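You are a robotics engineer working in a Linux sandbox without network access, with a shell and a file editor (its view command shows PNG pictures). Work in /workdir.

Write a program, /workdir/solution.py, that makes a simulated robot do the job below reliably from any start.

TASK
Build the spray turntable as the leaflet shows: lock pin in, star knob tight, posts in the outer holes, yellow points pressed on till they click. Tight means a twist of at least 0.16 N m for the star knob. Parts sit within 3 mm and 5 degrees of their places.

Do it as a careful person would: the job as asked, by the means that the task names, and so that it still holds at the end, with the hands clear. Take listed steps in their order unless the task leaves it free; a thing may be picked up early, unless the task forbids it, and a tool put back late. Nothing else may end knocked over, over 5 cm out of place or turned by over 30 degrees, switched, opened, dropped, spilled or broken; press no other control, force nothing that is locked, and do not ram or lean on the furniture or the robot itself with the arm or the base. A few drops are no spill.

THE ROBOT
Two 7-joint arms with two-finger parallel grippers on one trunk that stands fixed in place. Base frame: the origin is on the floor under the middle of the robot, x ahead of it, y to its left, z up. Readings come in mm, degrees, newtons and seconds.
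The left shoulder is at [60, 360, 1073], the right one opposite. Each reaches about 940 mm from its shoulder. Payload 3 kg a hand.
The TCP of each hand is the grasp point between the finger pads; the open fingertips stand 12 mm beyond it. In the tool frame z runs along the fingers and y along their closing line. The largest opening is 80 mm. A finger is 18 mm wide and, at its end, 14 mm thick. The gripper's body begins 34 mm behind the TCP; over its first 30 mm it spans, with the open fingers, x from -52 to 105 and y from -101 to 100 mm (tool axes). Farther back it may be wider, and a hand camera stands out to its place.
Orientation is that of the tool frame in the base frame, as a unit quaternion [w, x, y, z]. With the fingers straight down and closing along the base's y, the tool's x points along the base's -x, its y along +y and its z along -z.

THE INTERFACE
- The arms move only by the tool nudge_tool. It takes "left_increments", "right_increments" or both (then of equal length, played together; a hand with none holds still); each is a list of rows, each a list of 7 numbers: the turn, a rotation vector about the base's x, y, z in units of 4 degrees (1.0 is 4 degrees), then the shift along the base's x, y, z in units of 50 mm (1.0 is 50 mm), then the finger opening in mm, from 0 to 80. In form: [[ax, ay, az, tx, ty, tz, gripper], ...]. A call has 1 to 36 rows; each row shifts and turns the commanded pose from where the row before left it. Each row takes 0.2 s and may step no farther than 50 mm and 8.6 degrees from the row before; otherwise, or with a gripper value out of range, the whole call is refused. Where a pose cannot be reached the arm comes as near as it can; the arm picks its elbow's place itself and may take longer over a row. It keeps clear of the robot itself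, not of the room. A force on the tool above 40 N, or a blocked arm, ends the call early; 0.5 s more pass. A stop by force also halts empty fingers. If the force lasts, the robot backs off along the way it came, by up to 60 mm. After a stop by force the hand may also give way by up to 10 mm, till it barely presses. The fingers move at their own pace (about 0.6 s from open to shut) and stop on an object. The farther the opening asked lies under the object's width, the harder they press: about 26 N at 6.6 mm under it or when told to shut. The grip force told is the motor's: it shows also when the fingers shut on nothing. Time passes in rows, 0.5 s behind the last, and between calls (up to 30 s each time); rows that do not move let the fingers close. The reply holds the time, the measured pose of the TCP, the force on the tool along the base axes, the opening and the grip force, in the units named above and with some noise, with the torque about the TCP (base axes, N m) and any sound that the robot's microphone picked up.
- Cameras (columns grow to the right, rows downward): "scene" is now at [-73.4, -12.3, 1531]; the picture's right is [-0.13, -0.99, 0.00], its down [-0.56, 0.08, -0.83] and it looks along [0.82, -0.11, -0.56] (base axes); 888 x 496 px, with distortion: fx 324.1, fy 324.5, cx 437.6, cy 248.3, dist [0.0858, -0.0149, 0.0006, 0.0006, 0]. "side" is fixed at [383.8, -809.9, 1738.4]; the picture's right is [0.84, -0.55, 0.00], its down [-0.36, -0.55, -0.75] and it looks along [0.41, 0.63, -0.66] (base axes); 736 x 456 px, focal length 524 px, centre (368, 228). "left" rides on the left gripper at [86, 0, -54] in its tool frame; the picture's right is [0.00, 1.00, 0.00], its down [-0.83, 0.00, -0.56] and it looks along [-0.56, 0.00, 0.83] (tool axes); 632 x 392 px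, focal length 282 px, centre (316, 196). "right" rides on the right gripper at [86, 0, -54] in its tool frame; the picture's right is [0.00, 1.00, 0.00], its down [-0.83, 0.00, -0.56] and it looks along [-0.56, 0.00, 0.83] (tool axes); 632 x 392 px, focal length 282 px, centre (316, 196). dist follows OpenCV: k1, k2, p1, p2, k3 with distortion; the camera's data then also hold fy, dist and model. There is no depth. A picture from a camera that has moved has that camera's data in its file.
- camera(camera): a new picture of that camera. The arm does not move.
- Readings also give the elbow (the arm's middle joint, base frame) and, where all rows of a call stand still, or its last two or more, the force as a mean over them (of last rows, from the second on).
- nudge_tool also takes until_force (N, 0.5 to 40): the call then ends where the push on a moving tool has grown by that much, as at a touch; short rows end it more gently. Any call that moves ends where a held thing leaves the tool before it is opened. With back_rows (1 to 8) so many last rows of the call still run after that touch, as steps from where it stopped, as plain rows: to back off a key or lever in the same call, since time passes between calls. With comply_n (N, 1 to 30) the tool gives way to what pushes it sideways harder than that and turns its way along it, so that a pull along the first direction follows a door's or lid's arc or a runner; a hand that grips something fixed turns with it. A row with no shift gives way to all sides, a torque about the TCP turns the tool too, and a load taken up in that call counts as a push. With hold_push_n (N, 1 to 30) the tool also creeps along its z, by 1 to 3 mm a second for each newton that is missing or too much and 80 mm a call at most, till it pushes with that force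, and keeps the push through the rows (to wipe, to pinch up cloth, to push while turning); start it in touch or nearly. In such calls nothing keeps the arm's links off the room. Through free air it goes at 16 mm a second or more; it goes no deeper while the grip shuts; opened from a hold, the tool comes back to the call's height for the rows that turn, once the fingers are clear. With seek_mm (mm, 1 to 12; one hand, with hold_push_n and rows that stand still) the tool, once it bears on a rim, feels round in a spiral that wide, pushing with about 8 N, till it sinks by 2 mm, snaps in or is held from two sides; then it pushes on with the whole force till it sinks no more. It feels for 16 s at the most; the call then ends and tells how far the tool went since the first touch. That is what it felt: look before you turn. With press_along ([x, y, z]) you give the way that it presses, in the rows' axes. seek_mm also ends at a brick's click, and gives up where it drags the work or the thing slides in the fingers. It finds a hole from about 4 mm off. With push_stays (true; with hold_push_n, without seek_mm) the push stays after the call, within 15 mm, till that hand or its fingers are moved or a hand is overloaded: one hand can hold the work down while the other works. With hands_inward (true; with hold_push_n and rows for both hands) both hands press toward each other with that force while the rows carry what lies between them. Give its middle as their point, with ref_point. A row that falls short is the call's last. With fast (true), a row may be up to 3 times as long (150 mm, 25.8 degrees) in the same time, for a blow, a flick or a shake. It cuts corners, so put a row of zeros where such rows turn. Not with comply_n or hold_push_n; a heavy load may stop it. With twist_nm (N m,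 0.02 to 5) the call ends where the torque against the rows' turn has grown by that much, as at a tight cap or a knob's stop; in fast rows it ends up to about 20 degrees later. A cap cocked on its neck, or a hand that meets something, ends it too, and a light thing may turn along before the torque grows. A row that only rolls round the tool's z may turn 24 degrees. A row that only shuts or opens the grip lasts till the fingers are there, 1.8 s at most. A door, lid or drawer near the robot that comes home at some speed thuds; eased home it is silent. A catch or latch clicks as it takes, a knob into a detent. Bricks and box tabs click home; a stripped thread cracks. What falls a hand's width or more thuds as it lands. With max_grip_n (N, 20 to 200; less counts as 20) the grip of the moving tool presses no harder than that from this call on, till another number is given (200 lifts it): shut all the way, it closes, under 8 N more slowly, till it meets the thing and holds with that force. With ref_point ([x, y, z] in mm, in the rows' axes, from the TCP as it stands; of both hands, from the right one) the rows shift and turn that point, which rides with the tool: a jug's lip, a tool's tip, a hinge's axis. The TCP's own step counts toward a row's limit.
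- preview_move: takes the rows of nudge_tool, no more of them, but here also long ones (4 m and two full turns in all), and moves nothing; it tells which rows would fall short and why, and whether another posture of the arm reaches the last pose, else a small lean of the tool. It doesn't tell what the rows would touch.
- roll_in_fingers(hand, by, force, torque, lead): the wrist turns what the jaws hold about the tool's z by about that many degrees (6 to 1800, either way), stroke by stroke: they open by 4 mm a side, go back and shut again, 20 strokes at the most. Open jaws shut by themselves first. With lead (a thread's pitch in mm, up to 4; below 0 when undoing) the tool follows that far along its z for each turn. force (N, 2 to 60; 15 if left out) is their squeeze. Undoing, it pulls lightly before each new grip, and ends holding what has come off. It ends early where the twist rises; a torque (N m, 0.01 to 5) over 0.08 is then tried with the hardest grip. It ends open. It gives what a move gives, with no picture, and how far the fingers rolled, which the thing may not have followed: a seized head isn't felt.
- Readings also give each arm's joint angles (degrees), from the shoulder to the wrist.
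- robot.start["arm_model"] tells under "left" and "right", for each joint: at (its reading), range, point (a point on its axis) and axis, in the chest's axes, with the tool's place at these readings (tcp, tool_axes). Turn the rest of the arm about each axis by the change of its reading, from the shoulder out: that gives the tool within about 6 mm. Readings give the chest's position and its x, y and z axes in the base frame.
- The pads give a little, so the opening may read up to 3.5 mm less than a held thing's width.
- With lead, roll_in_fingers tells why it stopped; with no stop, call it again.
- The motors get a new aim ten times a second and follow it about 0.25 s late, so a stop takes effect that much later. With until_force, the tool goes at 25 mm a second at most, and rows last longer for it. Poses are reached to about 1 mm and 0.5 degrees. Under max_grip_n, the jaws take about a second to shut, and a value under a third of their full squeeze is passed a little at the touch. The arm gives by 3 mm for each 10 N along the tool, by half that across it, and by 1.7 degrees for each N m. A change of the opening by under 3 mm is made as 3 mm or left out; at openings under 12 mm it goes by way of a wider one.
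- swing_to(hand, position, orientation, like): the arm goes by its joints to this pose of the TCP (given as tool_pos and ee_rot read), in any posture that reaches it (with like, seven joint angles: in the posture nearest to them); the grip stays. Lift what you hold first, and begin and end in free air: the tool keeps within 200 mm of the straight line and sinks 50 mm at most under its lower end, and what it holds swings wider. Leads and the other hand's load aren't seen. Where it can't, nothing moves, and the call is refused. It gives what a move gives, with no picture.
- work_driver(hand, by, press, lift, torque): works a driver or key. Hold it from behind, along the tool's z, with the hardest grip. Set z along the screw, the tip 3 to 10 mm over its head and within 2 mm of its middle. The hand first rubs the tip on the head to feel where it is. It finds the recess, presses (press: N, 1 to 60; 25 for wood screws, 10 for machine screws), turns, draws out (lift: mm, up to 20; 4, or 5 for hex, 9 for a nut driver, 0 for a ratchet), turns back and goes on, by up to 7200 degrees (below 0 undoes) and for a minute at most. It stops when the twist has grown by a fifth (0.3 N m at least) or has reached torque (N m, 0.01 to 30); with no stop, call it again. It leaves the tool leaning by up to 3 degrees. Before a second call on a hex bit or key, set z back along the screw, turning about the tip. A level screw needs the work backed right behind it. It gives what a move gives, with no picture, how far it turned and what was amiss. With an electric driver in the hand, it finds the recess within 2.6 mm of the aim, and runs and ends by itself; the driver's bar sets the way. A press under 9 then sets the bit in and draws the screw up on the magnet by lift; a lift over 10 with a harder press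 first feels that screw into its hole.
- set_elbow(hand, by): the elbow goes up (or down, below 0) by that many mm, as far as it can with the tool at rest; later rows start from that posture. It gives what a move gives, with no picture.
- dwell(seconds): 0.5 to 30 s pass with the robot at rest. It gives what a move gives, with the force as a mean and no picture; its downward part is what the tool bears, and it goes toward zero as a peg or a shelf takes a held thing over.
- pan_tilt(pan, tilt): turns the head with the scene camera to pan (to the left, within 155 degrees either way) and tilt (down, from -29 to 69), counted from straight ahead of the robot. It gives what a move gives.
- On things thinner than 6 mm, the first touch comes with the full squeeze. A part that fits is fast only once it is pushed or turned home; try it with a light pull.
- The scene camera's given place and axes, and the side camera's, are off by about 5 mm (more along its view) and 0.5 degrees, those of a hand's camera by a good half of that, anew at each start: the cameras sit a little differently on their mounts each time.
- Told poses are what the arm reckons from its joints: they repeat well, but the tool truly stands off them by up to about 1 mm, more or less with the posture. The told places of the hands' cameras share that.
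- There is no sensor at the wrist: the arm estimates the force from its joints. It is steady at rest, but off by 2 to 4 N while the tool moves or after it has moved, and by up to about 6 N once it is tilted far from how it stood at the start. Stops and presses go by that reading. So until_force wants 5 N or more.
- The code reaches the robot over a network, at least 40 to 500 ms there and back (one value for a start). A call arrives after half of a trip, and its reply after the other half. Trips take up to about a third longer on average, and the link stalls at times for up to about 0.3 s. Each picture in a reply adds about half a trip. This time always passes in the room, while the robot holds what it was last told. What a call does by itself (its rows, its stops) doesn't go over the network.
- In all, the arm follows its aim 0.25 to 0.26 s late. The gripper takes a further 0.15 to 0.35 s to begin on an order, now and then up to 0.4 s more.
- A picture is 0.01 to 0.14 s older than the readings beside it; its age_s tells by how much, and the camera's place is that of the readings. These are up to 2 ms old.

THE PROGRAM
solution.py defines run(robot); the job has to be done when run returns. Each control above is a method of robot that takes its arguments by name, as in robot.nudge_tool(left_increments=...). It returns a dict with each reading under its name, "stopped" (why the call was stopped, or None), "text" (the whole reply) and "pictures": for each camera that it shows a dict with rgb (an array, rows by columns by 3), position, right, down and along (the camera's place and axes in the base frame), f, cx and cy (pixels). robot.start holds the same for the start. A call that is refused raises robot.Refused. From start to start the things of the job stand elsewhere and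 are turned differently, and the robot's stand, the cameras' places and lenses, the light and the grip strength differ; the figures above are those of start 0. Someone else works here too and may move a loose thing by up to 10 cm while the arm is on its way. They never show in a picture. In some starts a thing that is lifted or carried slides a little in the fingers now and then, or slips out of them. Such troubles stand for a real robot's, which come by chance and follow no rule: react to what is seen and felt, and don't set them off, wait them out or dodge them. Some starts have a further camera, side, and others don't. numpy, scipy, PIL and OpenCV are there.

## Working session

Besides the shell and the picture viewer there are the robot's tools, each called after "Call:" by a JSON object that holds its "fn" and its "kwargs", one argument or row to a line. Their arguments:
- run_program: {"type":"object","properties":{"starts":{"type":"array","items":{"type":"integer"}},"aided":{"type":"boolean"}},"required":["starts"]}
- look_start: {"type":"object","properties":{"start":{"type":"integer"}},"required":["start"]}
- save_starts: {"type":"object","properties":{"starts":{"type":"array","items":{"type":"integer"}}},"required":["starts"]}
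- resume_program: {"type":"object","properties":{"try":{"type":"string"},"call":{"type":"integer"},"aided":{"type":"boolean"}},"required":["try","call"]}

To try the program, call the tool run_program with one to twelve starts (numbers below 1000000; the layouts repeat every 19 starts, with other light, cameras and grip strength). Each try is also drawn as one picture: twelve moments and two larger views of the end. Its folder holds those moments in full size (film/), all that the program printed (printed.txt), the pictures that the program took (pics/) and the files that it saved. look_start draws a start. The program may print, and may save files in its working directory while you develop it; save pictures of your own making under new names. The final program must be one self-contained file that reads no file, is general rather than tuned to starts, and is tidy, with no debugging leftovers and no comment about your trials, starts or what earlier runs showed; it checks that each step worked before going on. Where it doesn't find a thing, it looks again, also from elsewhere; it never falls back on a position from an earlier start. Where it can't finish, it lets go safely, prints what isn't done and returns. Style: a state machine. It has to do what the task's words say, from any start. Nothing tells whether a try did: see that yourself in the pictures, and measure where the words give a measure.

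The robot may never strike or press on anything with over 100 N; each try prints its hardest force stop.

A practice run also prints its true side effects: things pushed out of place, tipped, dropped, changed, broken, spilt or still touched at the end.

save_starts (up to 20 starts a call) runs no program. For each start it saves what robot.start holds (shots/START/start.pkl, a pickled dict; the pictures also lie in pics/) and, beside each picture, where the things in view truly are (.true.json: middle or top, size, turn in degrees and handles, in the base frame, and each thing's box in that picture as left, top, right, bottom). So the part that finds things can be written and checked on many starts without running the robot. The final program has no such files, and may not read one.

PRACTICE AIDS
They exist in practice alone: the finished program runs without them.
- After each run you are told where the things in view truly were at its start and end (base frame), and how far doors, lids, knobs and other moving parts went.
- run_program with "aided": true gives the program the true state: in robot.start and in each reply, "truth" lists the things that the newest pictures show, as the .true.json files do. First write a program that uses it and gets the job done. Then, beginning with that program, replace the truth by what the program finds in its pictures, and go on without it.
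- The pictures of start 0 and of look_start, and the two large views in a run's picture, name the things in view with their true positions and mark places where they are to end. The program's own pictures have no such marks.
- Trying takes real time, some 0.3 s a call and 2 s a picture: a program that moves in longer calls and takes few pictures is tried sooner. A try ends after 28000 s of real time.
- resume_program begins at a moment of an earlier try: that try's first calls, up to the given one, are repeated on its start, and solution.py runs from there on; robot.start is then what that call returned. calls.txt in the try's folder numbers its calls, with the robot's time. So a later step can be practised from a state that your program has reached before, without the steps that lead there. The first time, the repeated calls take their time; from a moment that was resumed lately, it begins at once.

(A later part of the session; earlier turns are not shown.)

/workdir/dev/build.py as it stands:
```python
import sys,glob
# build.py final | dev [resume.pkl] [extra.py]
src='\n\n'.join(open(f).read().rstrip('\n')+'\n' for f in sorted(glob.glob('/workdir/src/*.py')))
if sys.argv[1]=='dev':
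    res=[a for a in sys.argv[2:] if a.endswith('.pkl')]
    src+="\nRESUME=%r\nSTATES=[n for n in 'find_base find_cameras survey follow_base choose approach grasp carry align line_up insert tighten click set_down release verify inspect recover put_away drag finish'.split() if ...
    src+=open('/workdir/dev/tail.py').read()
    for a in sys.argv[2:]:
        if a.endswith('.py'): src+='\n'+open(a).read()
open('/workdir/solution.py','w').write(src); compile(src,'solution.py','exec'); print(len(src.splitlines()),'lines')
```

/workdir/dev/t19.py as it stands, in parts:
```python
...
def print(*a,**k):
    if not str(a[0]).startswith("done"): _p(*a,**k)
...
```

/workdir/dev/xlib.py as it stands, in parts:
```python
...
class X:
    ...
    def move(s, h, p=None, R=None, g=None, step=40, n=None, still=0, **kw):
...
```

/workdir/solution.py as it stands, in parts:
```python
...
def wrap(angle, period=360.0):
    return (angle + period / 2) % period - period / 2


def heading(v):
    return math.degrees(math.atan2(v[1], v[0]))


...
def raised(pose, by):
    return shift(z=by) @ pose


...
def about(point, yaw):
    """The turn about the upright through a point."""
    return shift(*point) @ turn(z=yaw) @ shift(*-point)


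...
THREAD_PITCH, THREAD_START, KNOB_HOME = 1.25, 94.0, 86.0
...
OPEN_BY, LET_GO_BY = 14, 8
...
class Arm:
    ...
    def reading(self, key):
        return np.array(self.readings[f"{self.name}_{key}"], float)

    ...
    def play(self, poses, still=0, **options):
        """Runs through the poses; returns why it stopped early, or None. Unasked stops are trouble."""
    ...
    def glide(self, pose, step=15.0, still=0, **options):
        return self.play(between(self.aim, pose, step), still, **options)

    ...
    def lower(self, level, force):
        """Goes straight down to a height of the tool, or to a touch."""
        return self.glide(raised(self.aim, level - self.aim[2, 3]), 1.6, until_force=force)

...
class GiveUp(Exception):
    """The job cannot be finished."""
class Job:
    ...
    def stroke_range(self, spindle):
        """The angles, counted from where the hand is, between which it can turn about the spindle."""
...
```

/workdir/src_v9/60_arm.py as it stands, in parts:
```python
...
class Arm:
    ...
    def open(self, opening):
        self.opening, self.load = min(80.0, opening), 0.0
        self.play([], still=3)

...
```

Call:
{"fn": "run_program", "kwargs": {
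  "starts": [117,115,109,67],
  "aided": true
}}

```text
start 117: the program ran to its end; ended at 1951 s after 1312 calls; force stops 0; side effects: none; picture: runs/044_start117/film.png
truly, at the start (base frame, mm): nylon roller middle [525.0, 400.0, 990.0], turned -89.0 degrees; nylon roller middle [525.0, 342.0, 990.0], turned -89.0 degrees; nylon roller middle [525.0, 284.0, 990.0], turned -89.0 degrees; nylon roller middle [525.0, 226.0, 990.0], turned -89.0 degrees; bronze bushing middle [595.0, 400.0, 996.0], turned -90.0 degrees; platter middle [730.0, 330.0, 994.0], turned -90.0 degrees; long arm middle [655.0, -380.0, 985.0], turned 0.0 degrees; short arm middle [620.0, -320.0, 985.0], turned 0.0 degrees; thick washer middle [595.0, 342.0, 985.0], turned -90.0 degrees; lock pin middle [595.0, 215.0, 1000.0], turned -90.0 degrees; riser post middle [520.0, -260.0, 999.0], turned -90.0 degrees; riser post middle [576.0, -260.0, 999.0], turned -90.0 degrees; riser post middle [632.0, -260.0, 999.0], turned -90.0 degrees; riser post middle [688.0, -260.0, 999.0], turned -90.0 degrees; star knob middle [595.0, 277.0, 989.0], turned -90.0 degrees; cone point middle [520.0, -197.0, 993.0], turned -90.0 degrees
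truly, at the end (base frame, mm): nylon roller middle [605.0, -47.0, 1008.0], turned -180.0 degrees; nylon roller middle [667.0, 15.0, 1008.0], turned -90.0 degrees; nylon roller middle [543.0, 15.0, 1008.0], turned -90.0 degrees; nylon roller middle [605.0, 78.0, 1008.0], turned -180.0 degrees; bronze bushing middle [605.0, 15.0, 1012.0], turned -126.0 degrees; platter middle [605.0, 16.0, 1040.0], turned -89.0 degrees; long arm middle [605.0, 15.0, 1049.0], turned 91.0 degrees; short arm middle [605.0, 16.0, 1049.0], turned 1.0 degrees; thick washer middle [605.0, 15.0, 1060.0], turned -90.0 degrees; lock pin middle [554.0, -37.0, 1023.0], turned -89.0 degrees; riser post middle [520.0, -260.0, 999.0], turned -90.0 degrees; riser post middle [576.0, -260.0, 999.0], turned -90.0 degrees; riser post middle [632.0, -260.0, 999.0], turned -90.0 degrees; riser post middle [688.0, -260.0, 999.0], turned -90.0 degrees; star knob middle [664.0, 209.0, 989.0], turned -90.0 degrees; cone point middle [520.0, -197.0, 993.0], turned -90.0 degrees
verify: the short arm is not seen to be home
no grasp suits the short arm as it lies
verify: the washer is not seen to be home
no grasp suits the washer as it lies
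grasp: the fingers stopped at 0.0 mm, not at 30
no grasp suits the washer as it lies
no grasp suits the washer as it lies
no grasp suits the washer as it lies
no grasp suits the washer as it lies
no grasp suits the washer as it lies
no grasp suits the washer as it lies
no grasp suits the washer as it lies
no grasp suits the washer as it lies
giving up: washer on the spindle did not work in 14 tries
not done: washer on the spindle; star knob tight; post 1 in its outer

start 115: the program ran to its end; ended at 2899 s after 1146 calls; force stops 0; side effects: none; picture: runs/044_start115/film.png
truly, at the start (base frame, mm): nylon roller middle [525.0, 350.0, 990.0], turned -89.0 degrees; nylon roller middle [525.0, 292.0, 990.0], turned -89.0 degrees; nylon roller middle [525.0, 234.0, 990.0], turned -89.0 degrees; nylon roller middle [525.0, 176.0, 990.0], turned -89.0 degrees; bronze bushing middle [595.0, 350.0, 996.0], turned -90.0 degrees; platter middle [730.0, 280.0, 994.0], turned -90.0 degrees; long arm middle [655.0, -430.0, 985.0], turned 0.0 degrees; short arm middle [620.0, -370.0, 985.0], turned 0.0 degrees; thick washer middle [595.0, 292.0, 985.0], turned -90.0 degrees; lock pin middle [595.0, 165.0, 1000.0], turned -90.0 degrees; riser post middle [520.0, -310.0, 999.0], turned -90.0 degrees; riser post middle [576.0, -310.0, 999.0], turned -90.0 degrees; riser post middle [632.0, -310.0, 999.0], turned -90.0 degrees; riser post middle [688.0, -310.0, 999.0], turned -90.0 degrees; star knob middle [595.0, 227.0, 989.0], turned -90.0 degrees; cone point middle [520.0, -247.0, 993.0], turned -90.0 degrees
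truly, at the end (base frame, mm): nylon roller middle [667.0, -35.0, 1008.0], turned 90.0 degrees; nylon roller middle [605.0, -97.0, 1008.0], turned -180.0 degrees; nylon roller middle [543.0, -35.0, 1008.0], turned -90.0 degrees; nylon roller middle [606.0, 26.0, 1008.0], turned 0.0 degrees; bronze bushing middle [606.0, -35.0, 1012.0], turned -114.0 degrees; platter middle [605.0, -35.0, 1040.0], turned -92.0 degrees; long arm middle [605.0, -35.0, 1049.0], turned 88.0 degrees; short arm middle [606.0, -35.0, 1048.0], turned -2.0 degrees; thick washer middle [606.0, -35.0, 1059.0], turned -108.0 degrees; lock pin middle [553.0, -86.0, 1023.0], turned -79.0 degrees; riser post middle [520.0, -310.0, 999.0], turned -90.0 degrees; riser post middle [576.0, -310.0, 999.0], turned -90.0 degrees; riser post middle [632.0, -310.0, 999.0], turned -90.0 degrees; riser post middle [688.0, -310.0, 999.0], turned -90.0 degrees; star knob middle [605.0, -35.0, 1075.0], turned 154.0 degrees; cone point middle [520.0, -247.0, 993.0], turned -90.0 degrees
approach: the short arm is not where it was
the knob holds against 0.36 N m
the knob holds against 0.41 N m
the knob holds against 0.42 N m
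giving up: dev: done
not done: star knob tight; post 1 in its outer hole; post 2 in its out

start 109: the program ran to its end; ended at 2807 s after 1149 calls; force stops 0; side effects: none; picture: runs/044_start109/film.png
truly, at the start (base frame, mm): nylon roller middle [525.0, 250.0, 990.0], turned -89.0 degrees; nylon roller middle [525.0, 192.0, 990.0], turned -89.0 degrees; nylon roller middle [525.0, 134.0, 990.0], turned -89.0 degrees; nylon roller middle [525.0, 76.0, 990.0], turned -89.0 degrees; bronze bushing middle [595.0, 250.0, 996.0], turned -90.0 degrees; platter middle [730.0, 180.0, 994.0], turned -90.0 degrees; long arm middle [655.0, -530.0, 985.0], turned 0.0 degrees; short arm middle [620.0, -470.0, 985.0], turned 0.0 degrees; thick washer middle [595.0, 192.0, 985.0], turned -90.0 degrees; lock pin middle [595.0, 65.0, 1000.0], turned -90.0 degrees; riser post middle [520.0, -410.0, 999.0], turned -90.0 degrees; riser post middle [576.0, -410.0, 999.0], turned -90.0 degrees; riser post middle [632.0, -410.0, 999.0], turned -90.0 degrees; riser post middle [688.0, -410.0, 999.0], turned -90.0 degrees; star knob middle [595.0, 127.0, 989.0], turned -90.0 degrees; cone point middle [520.0, -347.0, 993.0], turned -90.0 degrees
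truly, at the end (base frame, mm): nylon roller middle [543.0, -134.0, 1008.0], turned 90.0 degrees; nylon roller middle [604.0, -197.0, 1008.0], turned 180.0 degrees; nylon roller middle [605.0, -73.0, 1008.0], turned 0.0 degrees; nylon roller middle [667.0, -135.0, 1008.0], turned 90.0 degrees; bronze bushing middle [605.0, -135.0, 1012.0], turned -128.0 degrees; platter middle [605.0, -134.0, 1040.0], turned -91.0 degrees; long arm middle [604.0, -134.0, 1049.0], turned 88.0 degrees; short arm middle [605.0, -134.0, 1048.0], turned -2.0 degrees; thick washer middle [605.0, -134.0, 1059.0], turned -79.0 degrees; lock pin middle [552.0, -185.0, 1023.0], turned -124.0 degrees; riser post middle [520.0, -410.0, 999.0], turned -90.0 degrees; riser post middle [576.0, -410.0, 999.0], turned -90.0 degrees; riser post middle [632.0, -410.0, 999.0], turned -90.0 degrees; riser post middle [688.0, -410.0, 999.0], turned -90.0 degrees; star knob middle [605.0, -135.0, 1075.0], turned -17.0 degrees; cone point middle [520.0, -347.0, 993.0], turned -90.0 degrees
approach: the bushing is not where it was
the knob holds against 0.51 N m
the knob holds against 0.40 N m
the knob holds against 0.39 N m
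giving up: dev: done
not done: star knob tight; post 1 in its outer hole; post 2 in its out

start 67: the program ran to its end; ended at 2557 s after 1105 calls; force stops 0; side effects: none; picture: runs/044_start67/film.png
truly, at the start (base frame, mm): nylon roller middle [525.0, 250.0, 990.0], turned -89.0 degrees; nylon roller middle [525.0, 192.0, 990.0], turned -89.0 degrees; nylon roller middle [525.0, 134.0, 990.0], turned -89.0 degrees; nylon roller middle [525.0, 76.0, 990.0], turned -89.0 degrees; bronze bushing middle [595.0, 250.0, 996.0], turned -90.0 degrees; platter middle [730.0, 180.0, 994.0], turned -90.0 degrees; long arm middle [655.0, -530.0, 985.0], turned 0.0 degrees; short arm middle [620.0, -470.0, 985.0], turned 0.0 degrees; thick washer middle [595.0, 192.0, 985.0], turned -90.0 degrees; lock pin middle [595.0, 65.0, 1000.0], turned -90.0 degrees; riser post middle [520.0, -410.0, 999.0], turned -90.0 degrees; riser post middle [576.0, -410.0, 999.0], turned -90.0 degrees; riser post middle [632.0, -410.0, 999.0], turned -90.0 degrees; riser post middle [688.0, -410.0, 999.0], turned -90.0 degrees; star knob middle [595.0, 127.0, 989.0], turned -90.0 degrees; cone point middle [520.0, -347.0, 993.0], turned -90.0 degrees
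truly, at the end (base frame, mm): nylon roller middle [544.0, -135.0, 1008.0], turned -90.0 degrees; nylon roller middle [605.0, -197.0, 1008.0], turned 0.0 degrees; nylon roller middle [606.0, -73.0, 1008.0], turned 0.0 degrees; nylon roller middle [668.0, -135.0, 1008.0], turned -90.0 degrees; bronze bushing middle [606.0, -135.0, 1012.0], turned -129.0 degrees; platter middle [606.0, -134.0, 1040.0], turned -91.0 degrees; long arm middle [606.0, -135.0, 1049.0], turned 88.0 degrees; short arm middle [606.0, -135.0, 1048.0], turned -2.0 degrees; thick washer middle [606.0, -135.0, 1059.0], turned -79.0 degrees; lock pin middle [553.0, -186.0, 1023.0], turned -124.0 degrees; riser post middle [520.0, -410.0, 999.0], turned -90.0 degrees; riser post middle [576.0, -410.0, 999.0], turned -90.0 degrees; riser post middle [632.0, -410.0, 999.0], turned -90.0 degrees; riser post middle [688.0, -410.0, 999.0], turned -90.0 degrees; star knob middle [605.0, -135.0, 1075.0], turned 35.0 degrees; cone point middle [520.0, -347.0, 993.0], turned -90.0 degrees
the knob holds against 0.47 N m
the knob holds against 0.48 N m
the knob holds against 0.40 N m
giving up: dev: done
not done: star knob tight; post 1 in its outer hole; post 2 in its out
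```

```bash
cd /workdir; for r in runs/044_*; do echo == $r; grep "  K \|holds against\|giving" $r/log.txt | sed 's/star k/K/; s/thick /W/; s/short /S/; s/platte/P/; s/ t0;/;/g' | cut -c1-420; done
```

```text
== runs/044_start109
  K range -60 120
  K cycle 0 begins K y-60 z1084 1070-1097; W y-65 z1060 1058-1062; S y1 z1049 1040-1058; P y-89 z1040 1022-1058; tool z 1093.0
the knob holds against 0.51 N m
  K seat K y-66 z1075 1061-1088; W y-66 z1059 1057-1061; S y1 z1049 1040-1058; P y-89 z1040 1022-1058;
  K curve -22:0.13 -28:0.05 -34:-0.03 -40:0.23 -47:0.36 -52:0.47 -58:0.51 -63:0.49 -68:0.67 -74:0.71 -78:0.55 -83:0.71 -88:0.79 -92:1.20 | K y-93 z1075 1061-1088; W y-66 z1059 1057-1061; S y0 z1048 1039-1057; P y-90 z1040 1022-1058;
  K lifted 1084.0 9.0
  K cycle 1 begins K y-120 z1084 1070-1097; W y-66 z1060 1058-1062; S y1 z1049 1040-1058; P y-90 z1040 1022-1058; tool z 1093.8
the knob holds against 0.40 N m
  K seat K y-177 z1075 1061-1088; W y-68 z1059 1057-1061; S y-1 z1048 1039-1057; P y-90 z1040 1022-1058;
  K curve -74:0.22 -80:0.19 -87:0.18 -93:0.17 -99:0.28 -105:0.17 -112:0.21 -118:0.32 -124:0.23 -130:0.36 -136:0.25 -142:0.38 -148:0.47 -154:0.56 -160:0.57 -166:0.70 -171:0.71 -177:0.66 178:0.72 173:0.75 168:0.70 | K y168 z1075 1061-1088; W y-73 z1059 1057-1061; S y-2 z1048 1039-1057; P y-91 z1040 1022-1058;
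  K lifted 1084.0 8.0
  K cycle 2 begins K y95 z1084 1070-1097; W y-71 z1060 1058-1062; S y0 z1049 1040-1058; P y-90 z1040 1022-1058; tool z 1093.8
the knob holds against 0.39 N m
  K seat K y43 z1075 1061-1088; W y-74 z1059 1057-1061; S y-2 z1048 1039-1057; P y-91 z1040 1022-1058;
  K curve 146:0.06 139:0.23 133:0.18 126:0.17 119:0.15 113:0.16 106:0.13 100:0.11 94:0.24 87:0.38 81:0.34 74:0.31 69:0.48 62:0.44 57:0.45 51:0.51 45:0.55 40:0.65 34:0.59 28:0.62 23:0.67 | K y23 z1075 1061-1088; W y-79 z1059 1057-1061; S y-2 z1048 1039-1057; P y-91 z1040 1022-1058;
  K lifted 1084.0 9.0
  K cycle 3 begins K y0 z1084 1070-1097; W y-77 z1060 1058-1062; S y-1 z1049 1040-1058; P y-91 z1040 1022-1058; tool z 1093.8
  K roll None K y0 z1080 1066-1093; W y-77 z1060 1058-1062; S y-1 z1049 1040-1058; P y-91 z1040 1022-1058;
  K roll None K y109 z1077 1063-1090; W y-77 z1060 1058-1062; S y-1 z1049 1040-1058; P y-91 z1040 1022-1058;
  K roll the twist at the wrist rose to the torque asked for K y10 z1075 1062-1089; W y-78 z1060 1058-1062; S y-1 z1049 1040-1058; P y-91 z1040 1022-1058;
  K seat K y10 z1075 1062-1089; W y-78 z1060 1058-1062; S y-1 z1049 1040-1058; P y-91 z1040 1022-1058;
  K curve 113:0.02 106:0.10 99:0.05 92:0.03 85:0.04 78:0.08 71:0.15 65:0.05 58:0.09 51:0.19 44:0.14 38:0.21 31:0.32 24:0.27 18:0.28 12:0.18 6:0.38 0:0.32 -6:0.61 -11:0.71 -17:0.84 | K y-17 z1075 1061-1088; W y-79 z1059 1057-1061; S y-2 z1048 1039-1057; P y-91 z1040 1022-1058;
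giving up: dev: done
== runs/044_start115
  K range -120 60
  K cycle 0 begins K y-60 z1084 1070-1097; W y-89 z1060 1058-1062; S y0 z1049 1040-1058; P y-91 z1040 1022-1058; tool z 1092.6
the knob holds against 0.36 N m
  K seat K y-117 z1075 1061-1088; W y-92 z1059 1057-1061; S y-2 z1048 1039-1057; P y-91 z1040 1022-1058;
  K curve -27:0.08 -33:0.15 -39:0.13 -45:0.26 -51:0.25 -57:0.27 -64:0.33 -70:0.24 -76:0.28 -82:0.29 -88:0.39 -93:0.52 -99:0.37 -105:0.39 -110:0.50 -115:0.51 -120:0.56 -125:0.56 -130:0.61 -135:0.70 -140:0.80 | K y-140 z1075 1061-1088; W y-99 z1059 1057-1061; S y-3 z1048 1039-1057; P y-92 z1040 1022-1058;
  K lifted 1084.0 9.0
  K cycle 1 begins K y180 z1084 1070-1097; W y-96 z1060 1058-1062; S y-1 z1049 1040-1058; P y-91 z1040 1022-1058; tool z 1092.6
the knob holds against 0.41 N m
  K seat K y132 z1075 1061-1088; W y-99 z1059 1057-1061; S y-2 z1048 1039-1057; P y-91 z1040 1022-1058;
  K curve -125:0.16 -131:0.27 -138:0.23 -144:0.14 -151:0.06 -156:0.14 -163:0.15 -169:0.11 -175:0.10 179:0.17 173:0.20 168:0.17 162:0.26 156:0.33 151:0.42 145:0.42 140:0.53 135:0.55 129:0.67 124:0.65 119:0.69 | K y119 z1075 1061-1088; W y-103 z1059 1057-1061; S y-3 z1048 1039-1057; P y-92 z1040 1022-1058;
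  K lifted 1084.0 8.0
  K cycle 2 begins K y-85 z1084 1070-1097; W y-99 z1060 1058-1062; S y-1 z1049 1040-1058; P y-91 z1040 1022-1058; tool z 1093.4
the knob holds against 0.42 N m
  K seat K y-133 z1075 1061-1088; W y-102 z1059 1057-1061; S y-2 z1048 1039-1057; P y-91 z1040 1022-1058;
  K curve -30:0.01 -36:-0.06 -43:-0.08 -49:-0.03 -56:0.02 -62:-0.03 -68:-0.08 -75:-0.06 -81:-0.11 -87:0.03 -93:0.04 -99:0.05 -105:0.18 -111:0.20 -117:0.27 -123:0.34 -128:0.28 -134:0.29 -139:0.36 -145:0.43 -150:0.45 | K y-150 z1075 1061-1088; W y-108 z1059 1057-1061; S y-3 z1048 1039-1057; P y-92 z1040 1022-1058;
  K lifted 1084.0 9.0
  K cycle 3 begins K y180 z1084 1070-1097; W y-105 z1060 1058-1062; S y-1 z1049 1040-1058; P y-91 z1040 1022-1058; tool z 1092.7
  K roll None K y179 z1080 1066-1093; W y-105 z1060 1058-1062; S y-1 z1049 1040-1058; P y-91 z1040 1022-1058;
  K roll None K y-131 z1076 1063-1090; W y-105 z1060 1058-1062; S y-1 z1049 1040-1058; P y-91 z1040 1022-1058;
  K roll the twist at the wrist rose to the torque asked for K y172 z1075 1061-1088; W y-105 z1059 1057-1061; S y-2 z1049 1039-1058; P y-91 z1040 1022-1058;
  K seat K y172 z1075 1061-1088; W y-105 z1059 1057-1061; S y-2 z1049 1039-1058; P y-91 z1040 1022-1058;
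  K curve -86:0.05 -93:0.10 -99:0.09 -106:0.13 -112:0.13 -118:0.05 -125:0.05 -132:0.12 -139:0.11 -145:0.11 -152:0.12 -158:0.26 -165:0.23 -171:0.13 -178:0.16 176:0.40 170:0.55 164:0.60 159:0.67 154:1.00 | K y154 z1075 1061-1088; W y-108 z1059 1057-1061; S y-2 z1048 1039-1058; P y-92 z1040 1022-1058;
giving up: dev: done
== runs/044_start117
giving up: washer on the spindle did not work in 14 tries
== runs/044_start67
  K range -60 120
  K cycle 0 begins K y-60 z1084 1070-1097; W y-67 z1060 1058-1062; S y0 z1049 1040-1058; P y-90 z1040 1022-1058; tool z 1093.2
the knob holds against 0.47 N m
  K seat K y-74 z1075 1061-1088; W y-69 z1059 1057-1061; S y0 z1049 1039-1058; P y-90 z1040 1022-1058;
  K curve -27:0.08 -33:0.17 -40:0.23 -47:0.20 -53:0.20 -60:0.25 -66:0.29 -72:0.54 -77:0.58 -82:0.70 -87:0.91 | K y-87 z1075 1061-1088; W y-70 z1059 1057-1061; S y0 z1048 1039-1058; P y-90 z1040 1022-1058;
  K lifted 1084.0 9.0
  K cycle 1 begins K y-120 z1084 1070-1097; W y-69 z1060 1058-1062; S y0 z1049 1040-1058; P y-90 z1040 1022-1058; tool z 1093.8
the knob holds against 0.48 N m
  K seat K y-136 z1075 1061-1088; W y-71 z1059 1057-1061; S y0 z1048 1039-1058; P y-90 z1040 1022-1058;
  K curve -33:-0.02 -40:-0.08 -46:-0.05 -53:-0.08 -59:0.02 -66:0.07 -72:0.13 -79:0.12 -85:0.08 -92:0.13 -98:0.19 -104:0.26 -111:0.29 -118:0.35 -124:0.23 -130:0.16 -136:0.32 -142:0.42 -148:0.51 -154:0.45 -160:0.50 | K y-160 z1075 1061-1088; W y-73 z1059 1057-1061; S y-1 z1048 1039-1057; P y-91 z1040 1022-1058;
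  K lifted 1084.0 9.0
  K cycle 2 begins K y155 z1084 1070-1097; W y-72 z1060 1058-1062; S y0 z1049 1040-1058; P y-90 z1040 1022-1058; tool z 1093.5
the knob holds against 0.40 N m
  K seat K y103 z1075 1061-1088; W y-75 z1059 1057-1061; S y-1 z1048 1039-1057; P y-91 z1040 1022-1058;
  K curve -154:0.01 -161:0.02 -167:0.04 -174:0.11 180:0.13 173:0.16 167:0.06 160:0.19 154:0.21 148:0.27 141:0.45 135:0.52 129:0.50 123:0.53 117:0.42 111:0.42 105:0.48 99:0.54 94:0.71 89:0.63 84:0.74 | K y84 z1075 1061-1088; W y-79 z1059 1057-1061; S y-2 z1048 1039-1057; P y-91 z1040 1022-1058;
  K lifted 1084.0 9.0
  K cycle 3 begins K y60 z1084 1070-1097; W y-77 z1060 1058-1062; S y-1 z1049 1040-1058; P y-91 z1040 1022-1058; tool z 1093.9
  K roll None K y60 z1080 1066-1093; W y-77 z1060 1058-1062; S y-1 z1049 1040-1058; P y-91 z1040 1022-1058;
  K roll None K y170 z1077 1063-1090; W y-77 z1060 1058-1062; S y-1 z1049 1040-1058; P y-91 z1040 1022-1058;
  K roll the twist at the wrist rose to the torque asked for K y52 z1075 1061-1088; W y-78 z1059 1057-1061; S y-1 z1048 1039-1058; P y-91 z1040 1022-1058;
  K seat K y52 z1075 1061-1088; W y-78 z1059 1057-1061; S y-1 z1048 1039-1058; P y-91 z1040 1022-1058;
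  K curve 154:-0.03 147:-0.02 140:0.11 133:0.05 126:0.01 119:0.06 112:0.10 105:0.21 98:0.17 92:0.22 85:0.10 78:0.12 72:0.16 65:0.08 58:0.17 52:0.33 46:0.59 40:0.76 35:0.90 | K y35 z1075 1061-1088; W y-79 z1059 1057-1061; S y-2 z1048 1039-1058; P y-91 z1040 1022-1058;
giving up: dev: done
```

```bash
cd /workdir; for r in runs/039_start1{09,10,17,19,35} runs/04[0-4]_*; do echo "$r $(stat -c %y $r/solution.py | cut -c9-19) first $(ls -tr $r/v*.pkl 2>/dev/null | head -1 | xargs -r stat -c %y | cut -c12-19) last $(stat -c %y $r/calls.txt | cut -c12-19) $(tail -1 $r/calls.txt)"; done; grep -n "verify\|approach:\|grasp:\|survey\|drag \|    short\|    washer\|heard\|insert" runs/044_start117/log.txt | sed -n '/short arm is not/,$p' | head -24 | cut -c1-200; grep -B14 "short arm is not seen" runs/044_start117/log.txt | grep -v pic | cut -c1-200
```

```text
runs/039_start109 02 07:39:29 first 07:39:43 last 00:00:00 877 1547.1 s nudge_tool
runs/039_start110 02 07:39:28 first 07:39:41 last 00:00:00 891 1700.2 s nudge_tool
runs/039_start117 02 07:39:10 first 07:39:20 last 00:00:00 748 1234.0 s nudge_tool
runs/039_start119 02 07:39:50 first 07:40:01 last 00:00:00 1441 2292.5 s nudge_tool
runs/039_start135 02 07:39:09 first 07:39:22 last 00:00:00 718 1238.6 s nudge_tool
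runs/040_start120 02 21:25:22 first  last 00:00:00 1035 1718.3 s nudge_tool
runs/040_start121 02 21:25:19 first  last 00:00:00 821 1571.8 s nudge_tool
runs/041_start119 02 22:25:15 first 22:57:34 last 00:00:00 1005 1724.2 s nudge_tool
runs/042_start117 03 00:18:01 first 00:40:30 last 00:00:00 601 1026.4 s nudge_tool
runs/043_start119 03 01:20:33 first 01:46:40 last 00:00:00 694 1186.9 s nudge_tool
runs/044_start109 03 02:06:41 first 02:06:53 last 00:00:00 1149 2807.1 s nudge_tool
runs/044_start115 03 02:06:41 first 02:06:53 last 00:00:00 1146 2898.6 s nudge_tool
runs/044_start117 03 02:06:40 first 02:06:52 last 00:00:00 1312 1951.3 s nudge_tool
runs/044_start67 03 02:06:40 first 02:06:53 last 00:00:00 1105 2557.3 s nudge_tool
230:verify: the short arm is not seen to be home
238:[327 t517 c14.1] survey 
239:    short arm [-1.39  1.14 78.75] lean 170 err [-1.05  0.56  0.97] tilt 10
244:[342 t562 c1.7] drag 
251:[354 t573 c1.8] survey 
252:    short arm [-0.75  0.29 72.5 ] lean 0 err [-0.41 -0.3  -5.28] tilt 7
270:[372 t601 c0.1] insert inhand [-0.25  0.12 -0.38  0.02 -1.45  0.  ] seat [-0.21 -0.25 -0.02] at [0.95 0.13 0.18] q [23. 17. 10. 96. -3. 68. 34.]
274:      verify q0.57 d [0.1  0.26 6.06] r [ 0.4  -1.18  0.01]
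275:verify: the washer is not seen to be home
283:[390 t619 c3.2] survey 
300:[432 t668 c5.6] survey 
302:    washer [  18.38 -171.89    2.  ] lean 0 err [  17.46 -171.51  -86.78] tilt 6
307:[443 t693 c0.6] drag 
314:[455 t704 c3.5] survey 
331:[499 t759 c9.0] survey 
349:[543 t818 c4.7] survey 
350:    washer [  33.16 -147.43    9.  ] lean 0 err [  32.28 -147.07  -74.78] tilt 0
356:grasp: the fingers stopped at 0.0 mm, not at 30
364:[567 t853 c2.9] survey 
381:[611 t907 c5.3] survey 
382:    washer [  16.38 -140.8     9.  ] lean 0 err [  15.51 -140.42  -74.78] tilt 0
387:[621 t931 c0.4] drag 
394:[633 t944 c3.4] survey 
411:[677 t999 c8.8] survey 
      sight_held q0.75 d [ 0.06 -0.46  0.64] r [-0.01 -0.15  0.23]
      sight_host q0.52 d [-0.38  1.65  0.42] r [ 0.   -0.    0.18]
[305 t486 c0.2] align inhand [-0.36 -0.28 -0.51  0.   -0.15 -0.23] seat [-0.38  1.65  0.42]
      #306 ['until_force'] ["stopped in row 17 (right hand): the force on the tool changed by as much as was asked; the commanded pose now lies on the row's line, as far along as the tool got"] [645.8
      #307 ['until_force'] ["stopped in row 8 (right hand): the force on the tool changed by as much as was asked; the commanded pose now lies on the row's line, as far along as the tool got"] [645.8,
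      #308 ['hold_push_n', 'seek_mm', 'press_along'] ['the right tool went since the first touch: [2.4, -0.9, -12.7]', 'stopped in row 3 (right hand): it sank and bears again, or is held from two side
      sight_held q0.30 d [-0.46 -0.47  0.61] r [0.03 1.15 0.34]
      sight_held q0.75 d [-1.01  0.09  4.81] r [-0.07  5.23 -0.2 ]
[309 t498 c0.2] insert inhand [-0.74 -0.3  -0.98  0.03  5.08  0.09] seat [-0.38  1.65  0.42] at [ 0.48 -0.67 11.47] q [26. 31.  8. 76. -0. 77. 33.]
[313 t504 c0.0] release 
      sight_host q0.49 d [-0.19  1.86  0.49] r [-0.   -0.    1.02]
      verify q0.15 d [-0.38 -0.36  0.74] r [ 1.24 -2.97 -0.52]
verify: the short arm is not seen to be home
```

```bash
cd /workdir && python3 - <<'E'
import glob,os,numpy as np,time
for r in ['039_start110','039_start117','044_start109','044_start117','042_start117']:
    fs=sorted(glob.glob(f'runs/{r}/v*.pkl'),key=lambda f:int(f.split('/v')[-1][:-4]))
    T={int(l.split()[0]):float(l.split()[1]) for l in open(f'runs/{r}/calls.txt') if l[0].isdigit()}
    n=np.array([int(f.split('/v')[-1][:-4]) for f in fs]); m=np.array([os.path.getmtime(f) for f in fs]); t=np.array([T.get(k,np.nan) for k in n])
    print(r,len(fs),'total min %.1f'%((m[-1]-m[0])/60),'sim',t[-1]-t[0], 'log end', time.strftime('%H:%M',time.gmtime(os.path.getmtime(f'runs/{r}/log.txt'))))
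    print('   ',' '.join('%d:%.0fs/%.0fm'%(n[i],t[i],(m[i]-m[0])/60) for i in range(0,len(n),max(1,len(n)//9))))
E
```

```text
039_start110 107 total min 48.9 sim 1681.1 log end 08:28
    6:13s/0m 54:94s/1m 114:232s/5m 196:386s/9m 247:488s/11m 323:630s/14m 628:1263s/40m 695:1385s/42m 768:1502s/45m 842:1623s/48m
039_start117 102 total min 35.9 sim 1219.1000000000001 log end 08:15
    6:9s/0m 54:71s/1m 120:185s/3m 188:293s/6m 257:415s/10m 329:527s/13m 507:908s/28m 571:999s/31m 656:1114s/33m 738:1220s/36m
044_start109 66 total min 17.1 sim 665.0 log end 04:07
    6:11s/0m 36:57s/1m 65:110s/1m 114:184s/3m 160:266s/5m 191:312s/5m 230:387s/7m 285:500s/12m 326:570s/14m 367:647s/16m
044_start117 246 total min 37.2 sim 1929.7 log end 02:44
    6:9s/0m 161:251s/4m 327:518s/13m 473:729s/18m 599:896s/21m 739:1097s/24m 871:1284s/27m 1014:1496s/30m 1154:1706s/34m 1302:1931s/37m
042_start117 1 total min 0.0 sim 0.0 log end 00:47
    484:878s/0m
```

```bash
cd /workdir && cat > dev/x_knob3.py <<'E'
# variant: (release first, press, step, settle)
W = {'W0': (0, 6, 6, 1), 'W0f': (0, 6, 8.4, 0), 'W1': (1, 6, 8.4, 0), 'W2': (1, 0, 8.4, 0), 'W3': (0, 0, 8.4, 0)}
PLANS = {(605, -35): (1, ['W0', 'W2']), (605, 15): (1, ['W0', 'W3']), (605, -85): (1, ['W1', 'W3', 'W0f']),
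         (605, -135): (0, ['W2', 'W2']), (655, 15): (0, ['W1', 'W1']), (297, -558): (0, ['W3', 'W2'])}
def _plan(j): return PLANS[min(PLANS, key=lambda p: np.hypot(*(j.bench[:2, 3] - p)))]
_choose = Job.choose
def choose(self):
    if _plan(self)[0] and len(self.steps) > 1: self.steps = [self.steps[10]]
    if self.robot.t > 900: raise GiveUp('dev: too slow')
    return _choose(self)
Job.choose = choose
def tighten(self):
    arm, width, start = self.arm, self.move.grip.width, self.arm.tool
    spindle = (start @ self.held + self.seat)[:3, 3] / 2
    low, high = self.stroke_range(spindle); bare, names = _plan(self); print('  K range', low, high, 'bare', bare)
    def T(n='star knob'): return next((t for t in self.robot.truth or [] if t['name'] == n), {'yaw': 0, 'centre': [0, 0, 0], 'foot_top_z': [0, 0], 'tilt': -1})
    def zs(): return '%.1f' % ((T()['centre'][2] + sum(T()['foot_top_z'])) / 3 - 1000)
    def now(): return wrap(heading(arm.tool[:3, 1]) - heading(start[:3, 1]) - (low + high) / 2) + (low + high) / 2
    S = {'th': 0.0, 'z': start[2, 3], 'yaw0': T()['yaw'], 'last': T()['yaw']}
    def count(expected=0.0):
        y = T()['yaw']; S['th'] += expected + wrap(S['last'] - y - expected); S['last'] = y
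    def tool(a, lower=0.0, ahead=0.0): return about(spindle, a) @ raised(start, S['z'] - start[2, 3] - (S['th'] + ahead) * THREAD_PITCH / 360 - lower)
    def span(a, b, step): return np.linspace(a, b, int(abs(b - a) / step) + 2)[1:]
    def regrip(want_low, settle=0, quick=False):
        a = now(); arm.open(width + OPEN_BY); count()
        flats = a + wrap(T()['yaw'] - S['yaw0'] - a, 60)
        to = flats - (flats - low + 10) // 60 * 60 if want_low else flats + (high + 10 - flats) // 60 * 60
        arm.play([tool(x) for x in span(a, to, 20)], still=1, fast=True)
        if settle: arm.settle(tool(to), 0.7)
        S['free'] = arm.reading('wrist_torque')[2]
        arm.opening = 0; arm.play([], still=3); count()
        return to
    arm.load = 0
    for i, name in enumerate(names):
        first, press, step, settle = W[name]
        while S['th'] > -150 and i:
            a = regrip(True); by = min(S['th'] + 160, high - a)
            arm.play([tool(x, 0, a - x) for x in span(a, a + by, 20)], still=1, fast=True); count(-by)
        z = T()['centre'][2]; arm.glide(raised(arm.aim, 9), 2.0, until_force=12); rise = T()['centre'][2] - z
        z = arm.aim[2, 3]; up = lambda x: about(spindle, x) @ raised(start, z - start[2, 3])
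        arm.play([up(x) for x in span(now(), high, 8.4)], still=1); arm.settle(up(high)); arm.lower(start[2, 3] - 3.5, 8)
        S.update(th=0.0, z=arm.tool[2, 3], last=T()['yaw']); out = ['rise %d touch %s y%d' % (rise, zs(), T()['yaw'])]
        a, done = high, False
        if first: a = regrip(False, settle)
        while not done:
            lead = [tool(a, press / 2), tool(a, press)] if press else []
            end = max(low, a - max(2460 - S['th'], 0)) if S['th'] < 2620 else low
            if end < a - 1:
                stop = arm.play(lead + [tool(x, press, a - x) for x in span(a, end, step)] + [tool(end, 0, a - end)], twist_nm=0.5)
                count(a - now()); a = now(); lead = [tool(a, press / 2), tool(a, press)] if press else []
                out.append('%d/%s%s' % (S['th'], zs(), 'T' if stop else ''))
            else: stop = None
            steps = 0
            while a - 6 >= low and (2440 < S['th'] < 2620 or stop and steps < 4):
                arm.play(lead + [tool(a - 7, press, 7)]); lead = []; count(7); a = now(); steps += 1
                tq = arm.reading('wrist_torque')[2] - S['free']; out.append('%d:%.1f' % (S['th'], tq))
                if tq > 0.9 or arm.width > 37.5 and tq > 0.5: done = True; break
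            if steps: arm.play([tool(a)])
            done = done or S['th'] > (3250 if bare else 2615) or len(out) > 90
            if not done: a = regrip(False, settle)
        print('  K', name, ' '.join(out), zs(), arm.sounds)
    arm.open(width + OPEN_BY); arm.glide(raised(arm.aim, 50), 5.0)
    raise GiveUp('dev: done')
def tighten2(self):
    try: return tighten(self)
    except (Trouble, self.robot.Refused) as e: raise GiveUp('dev: %s' % e)
Job.tighten = tighten2
Job.finish = lambda self: None
E
python3 dev/build.py dev dev/x_knob3.py && python3 -m pyflakes solution.py 2>/dev/null | head -5
```

```text
2472 lines
```

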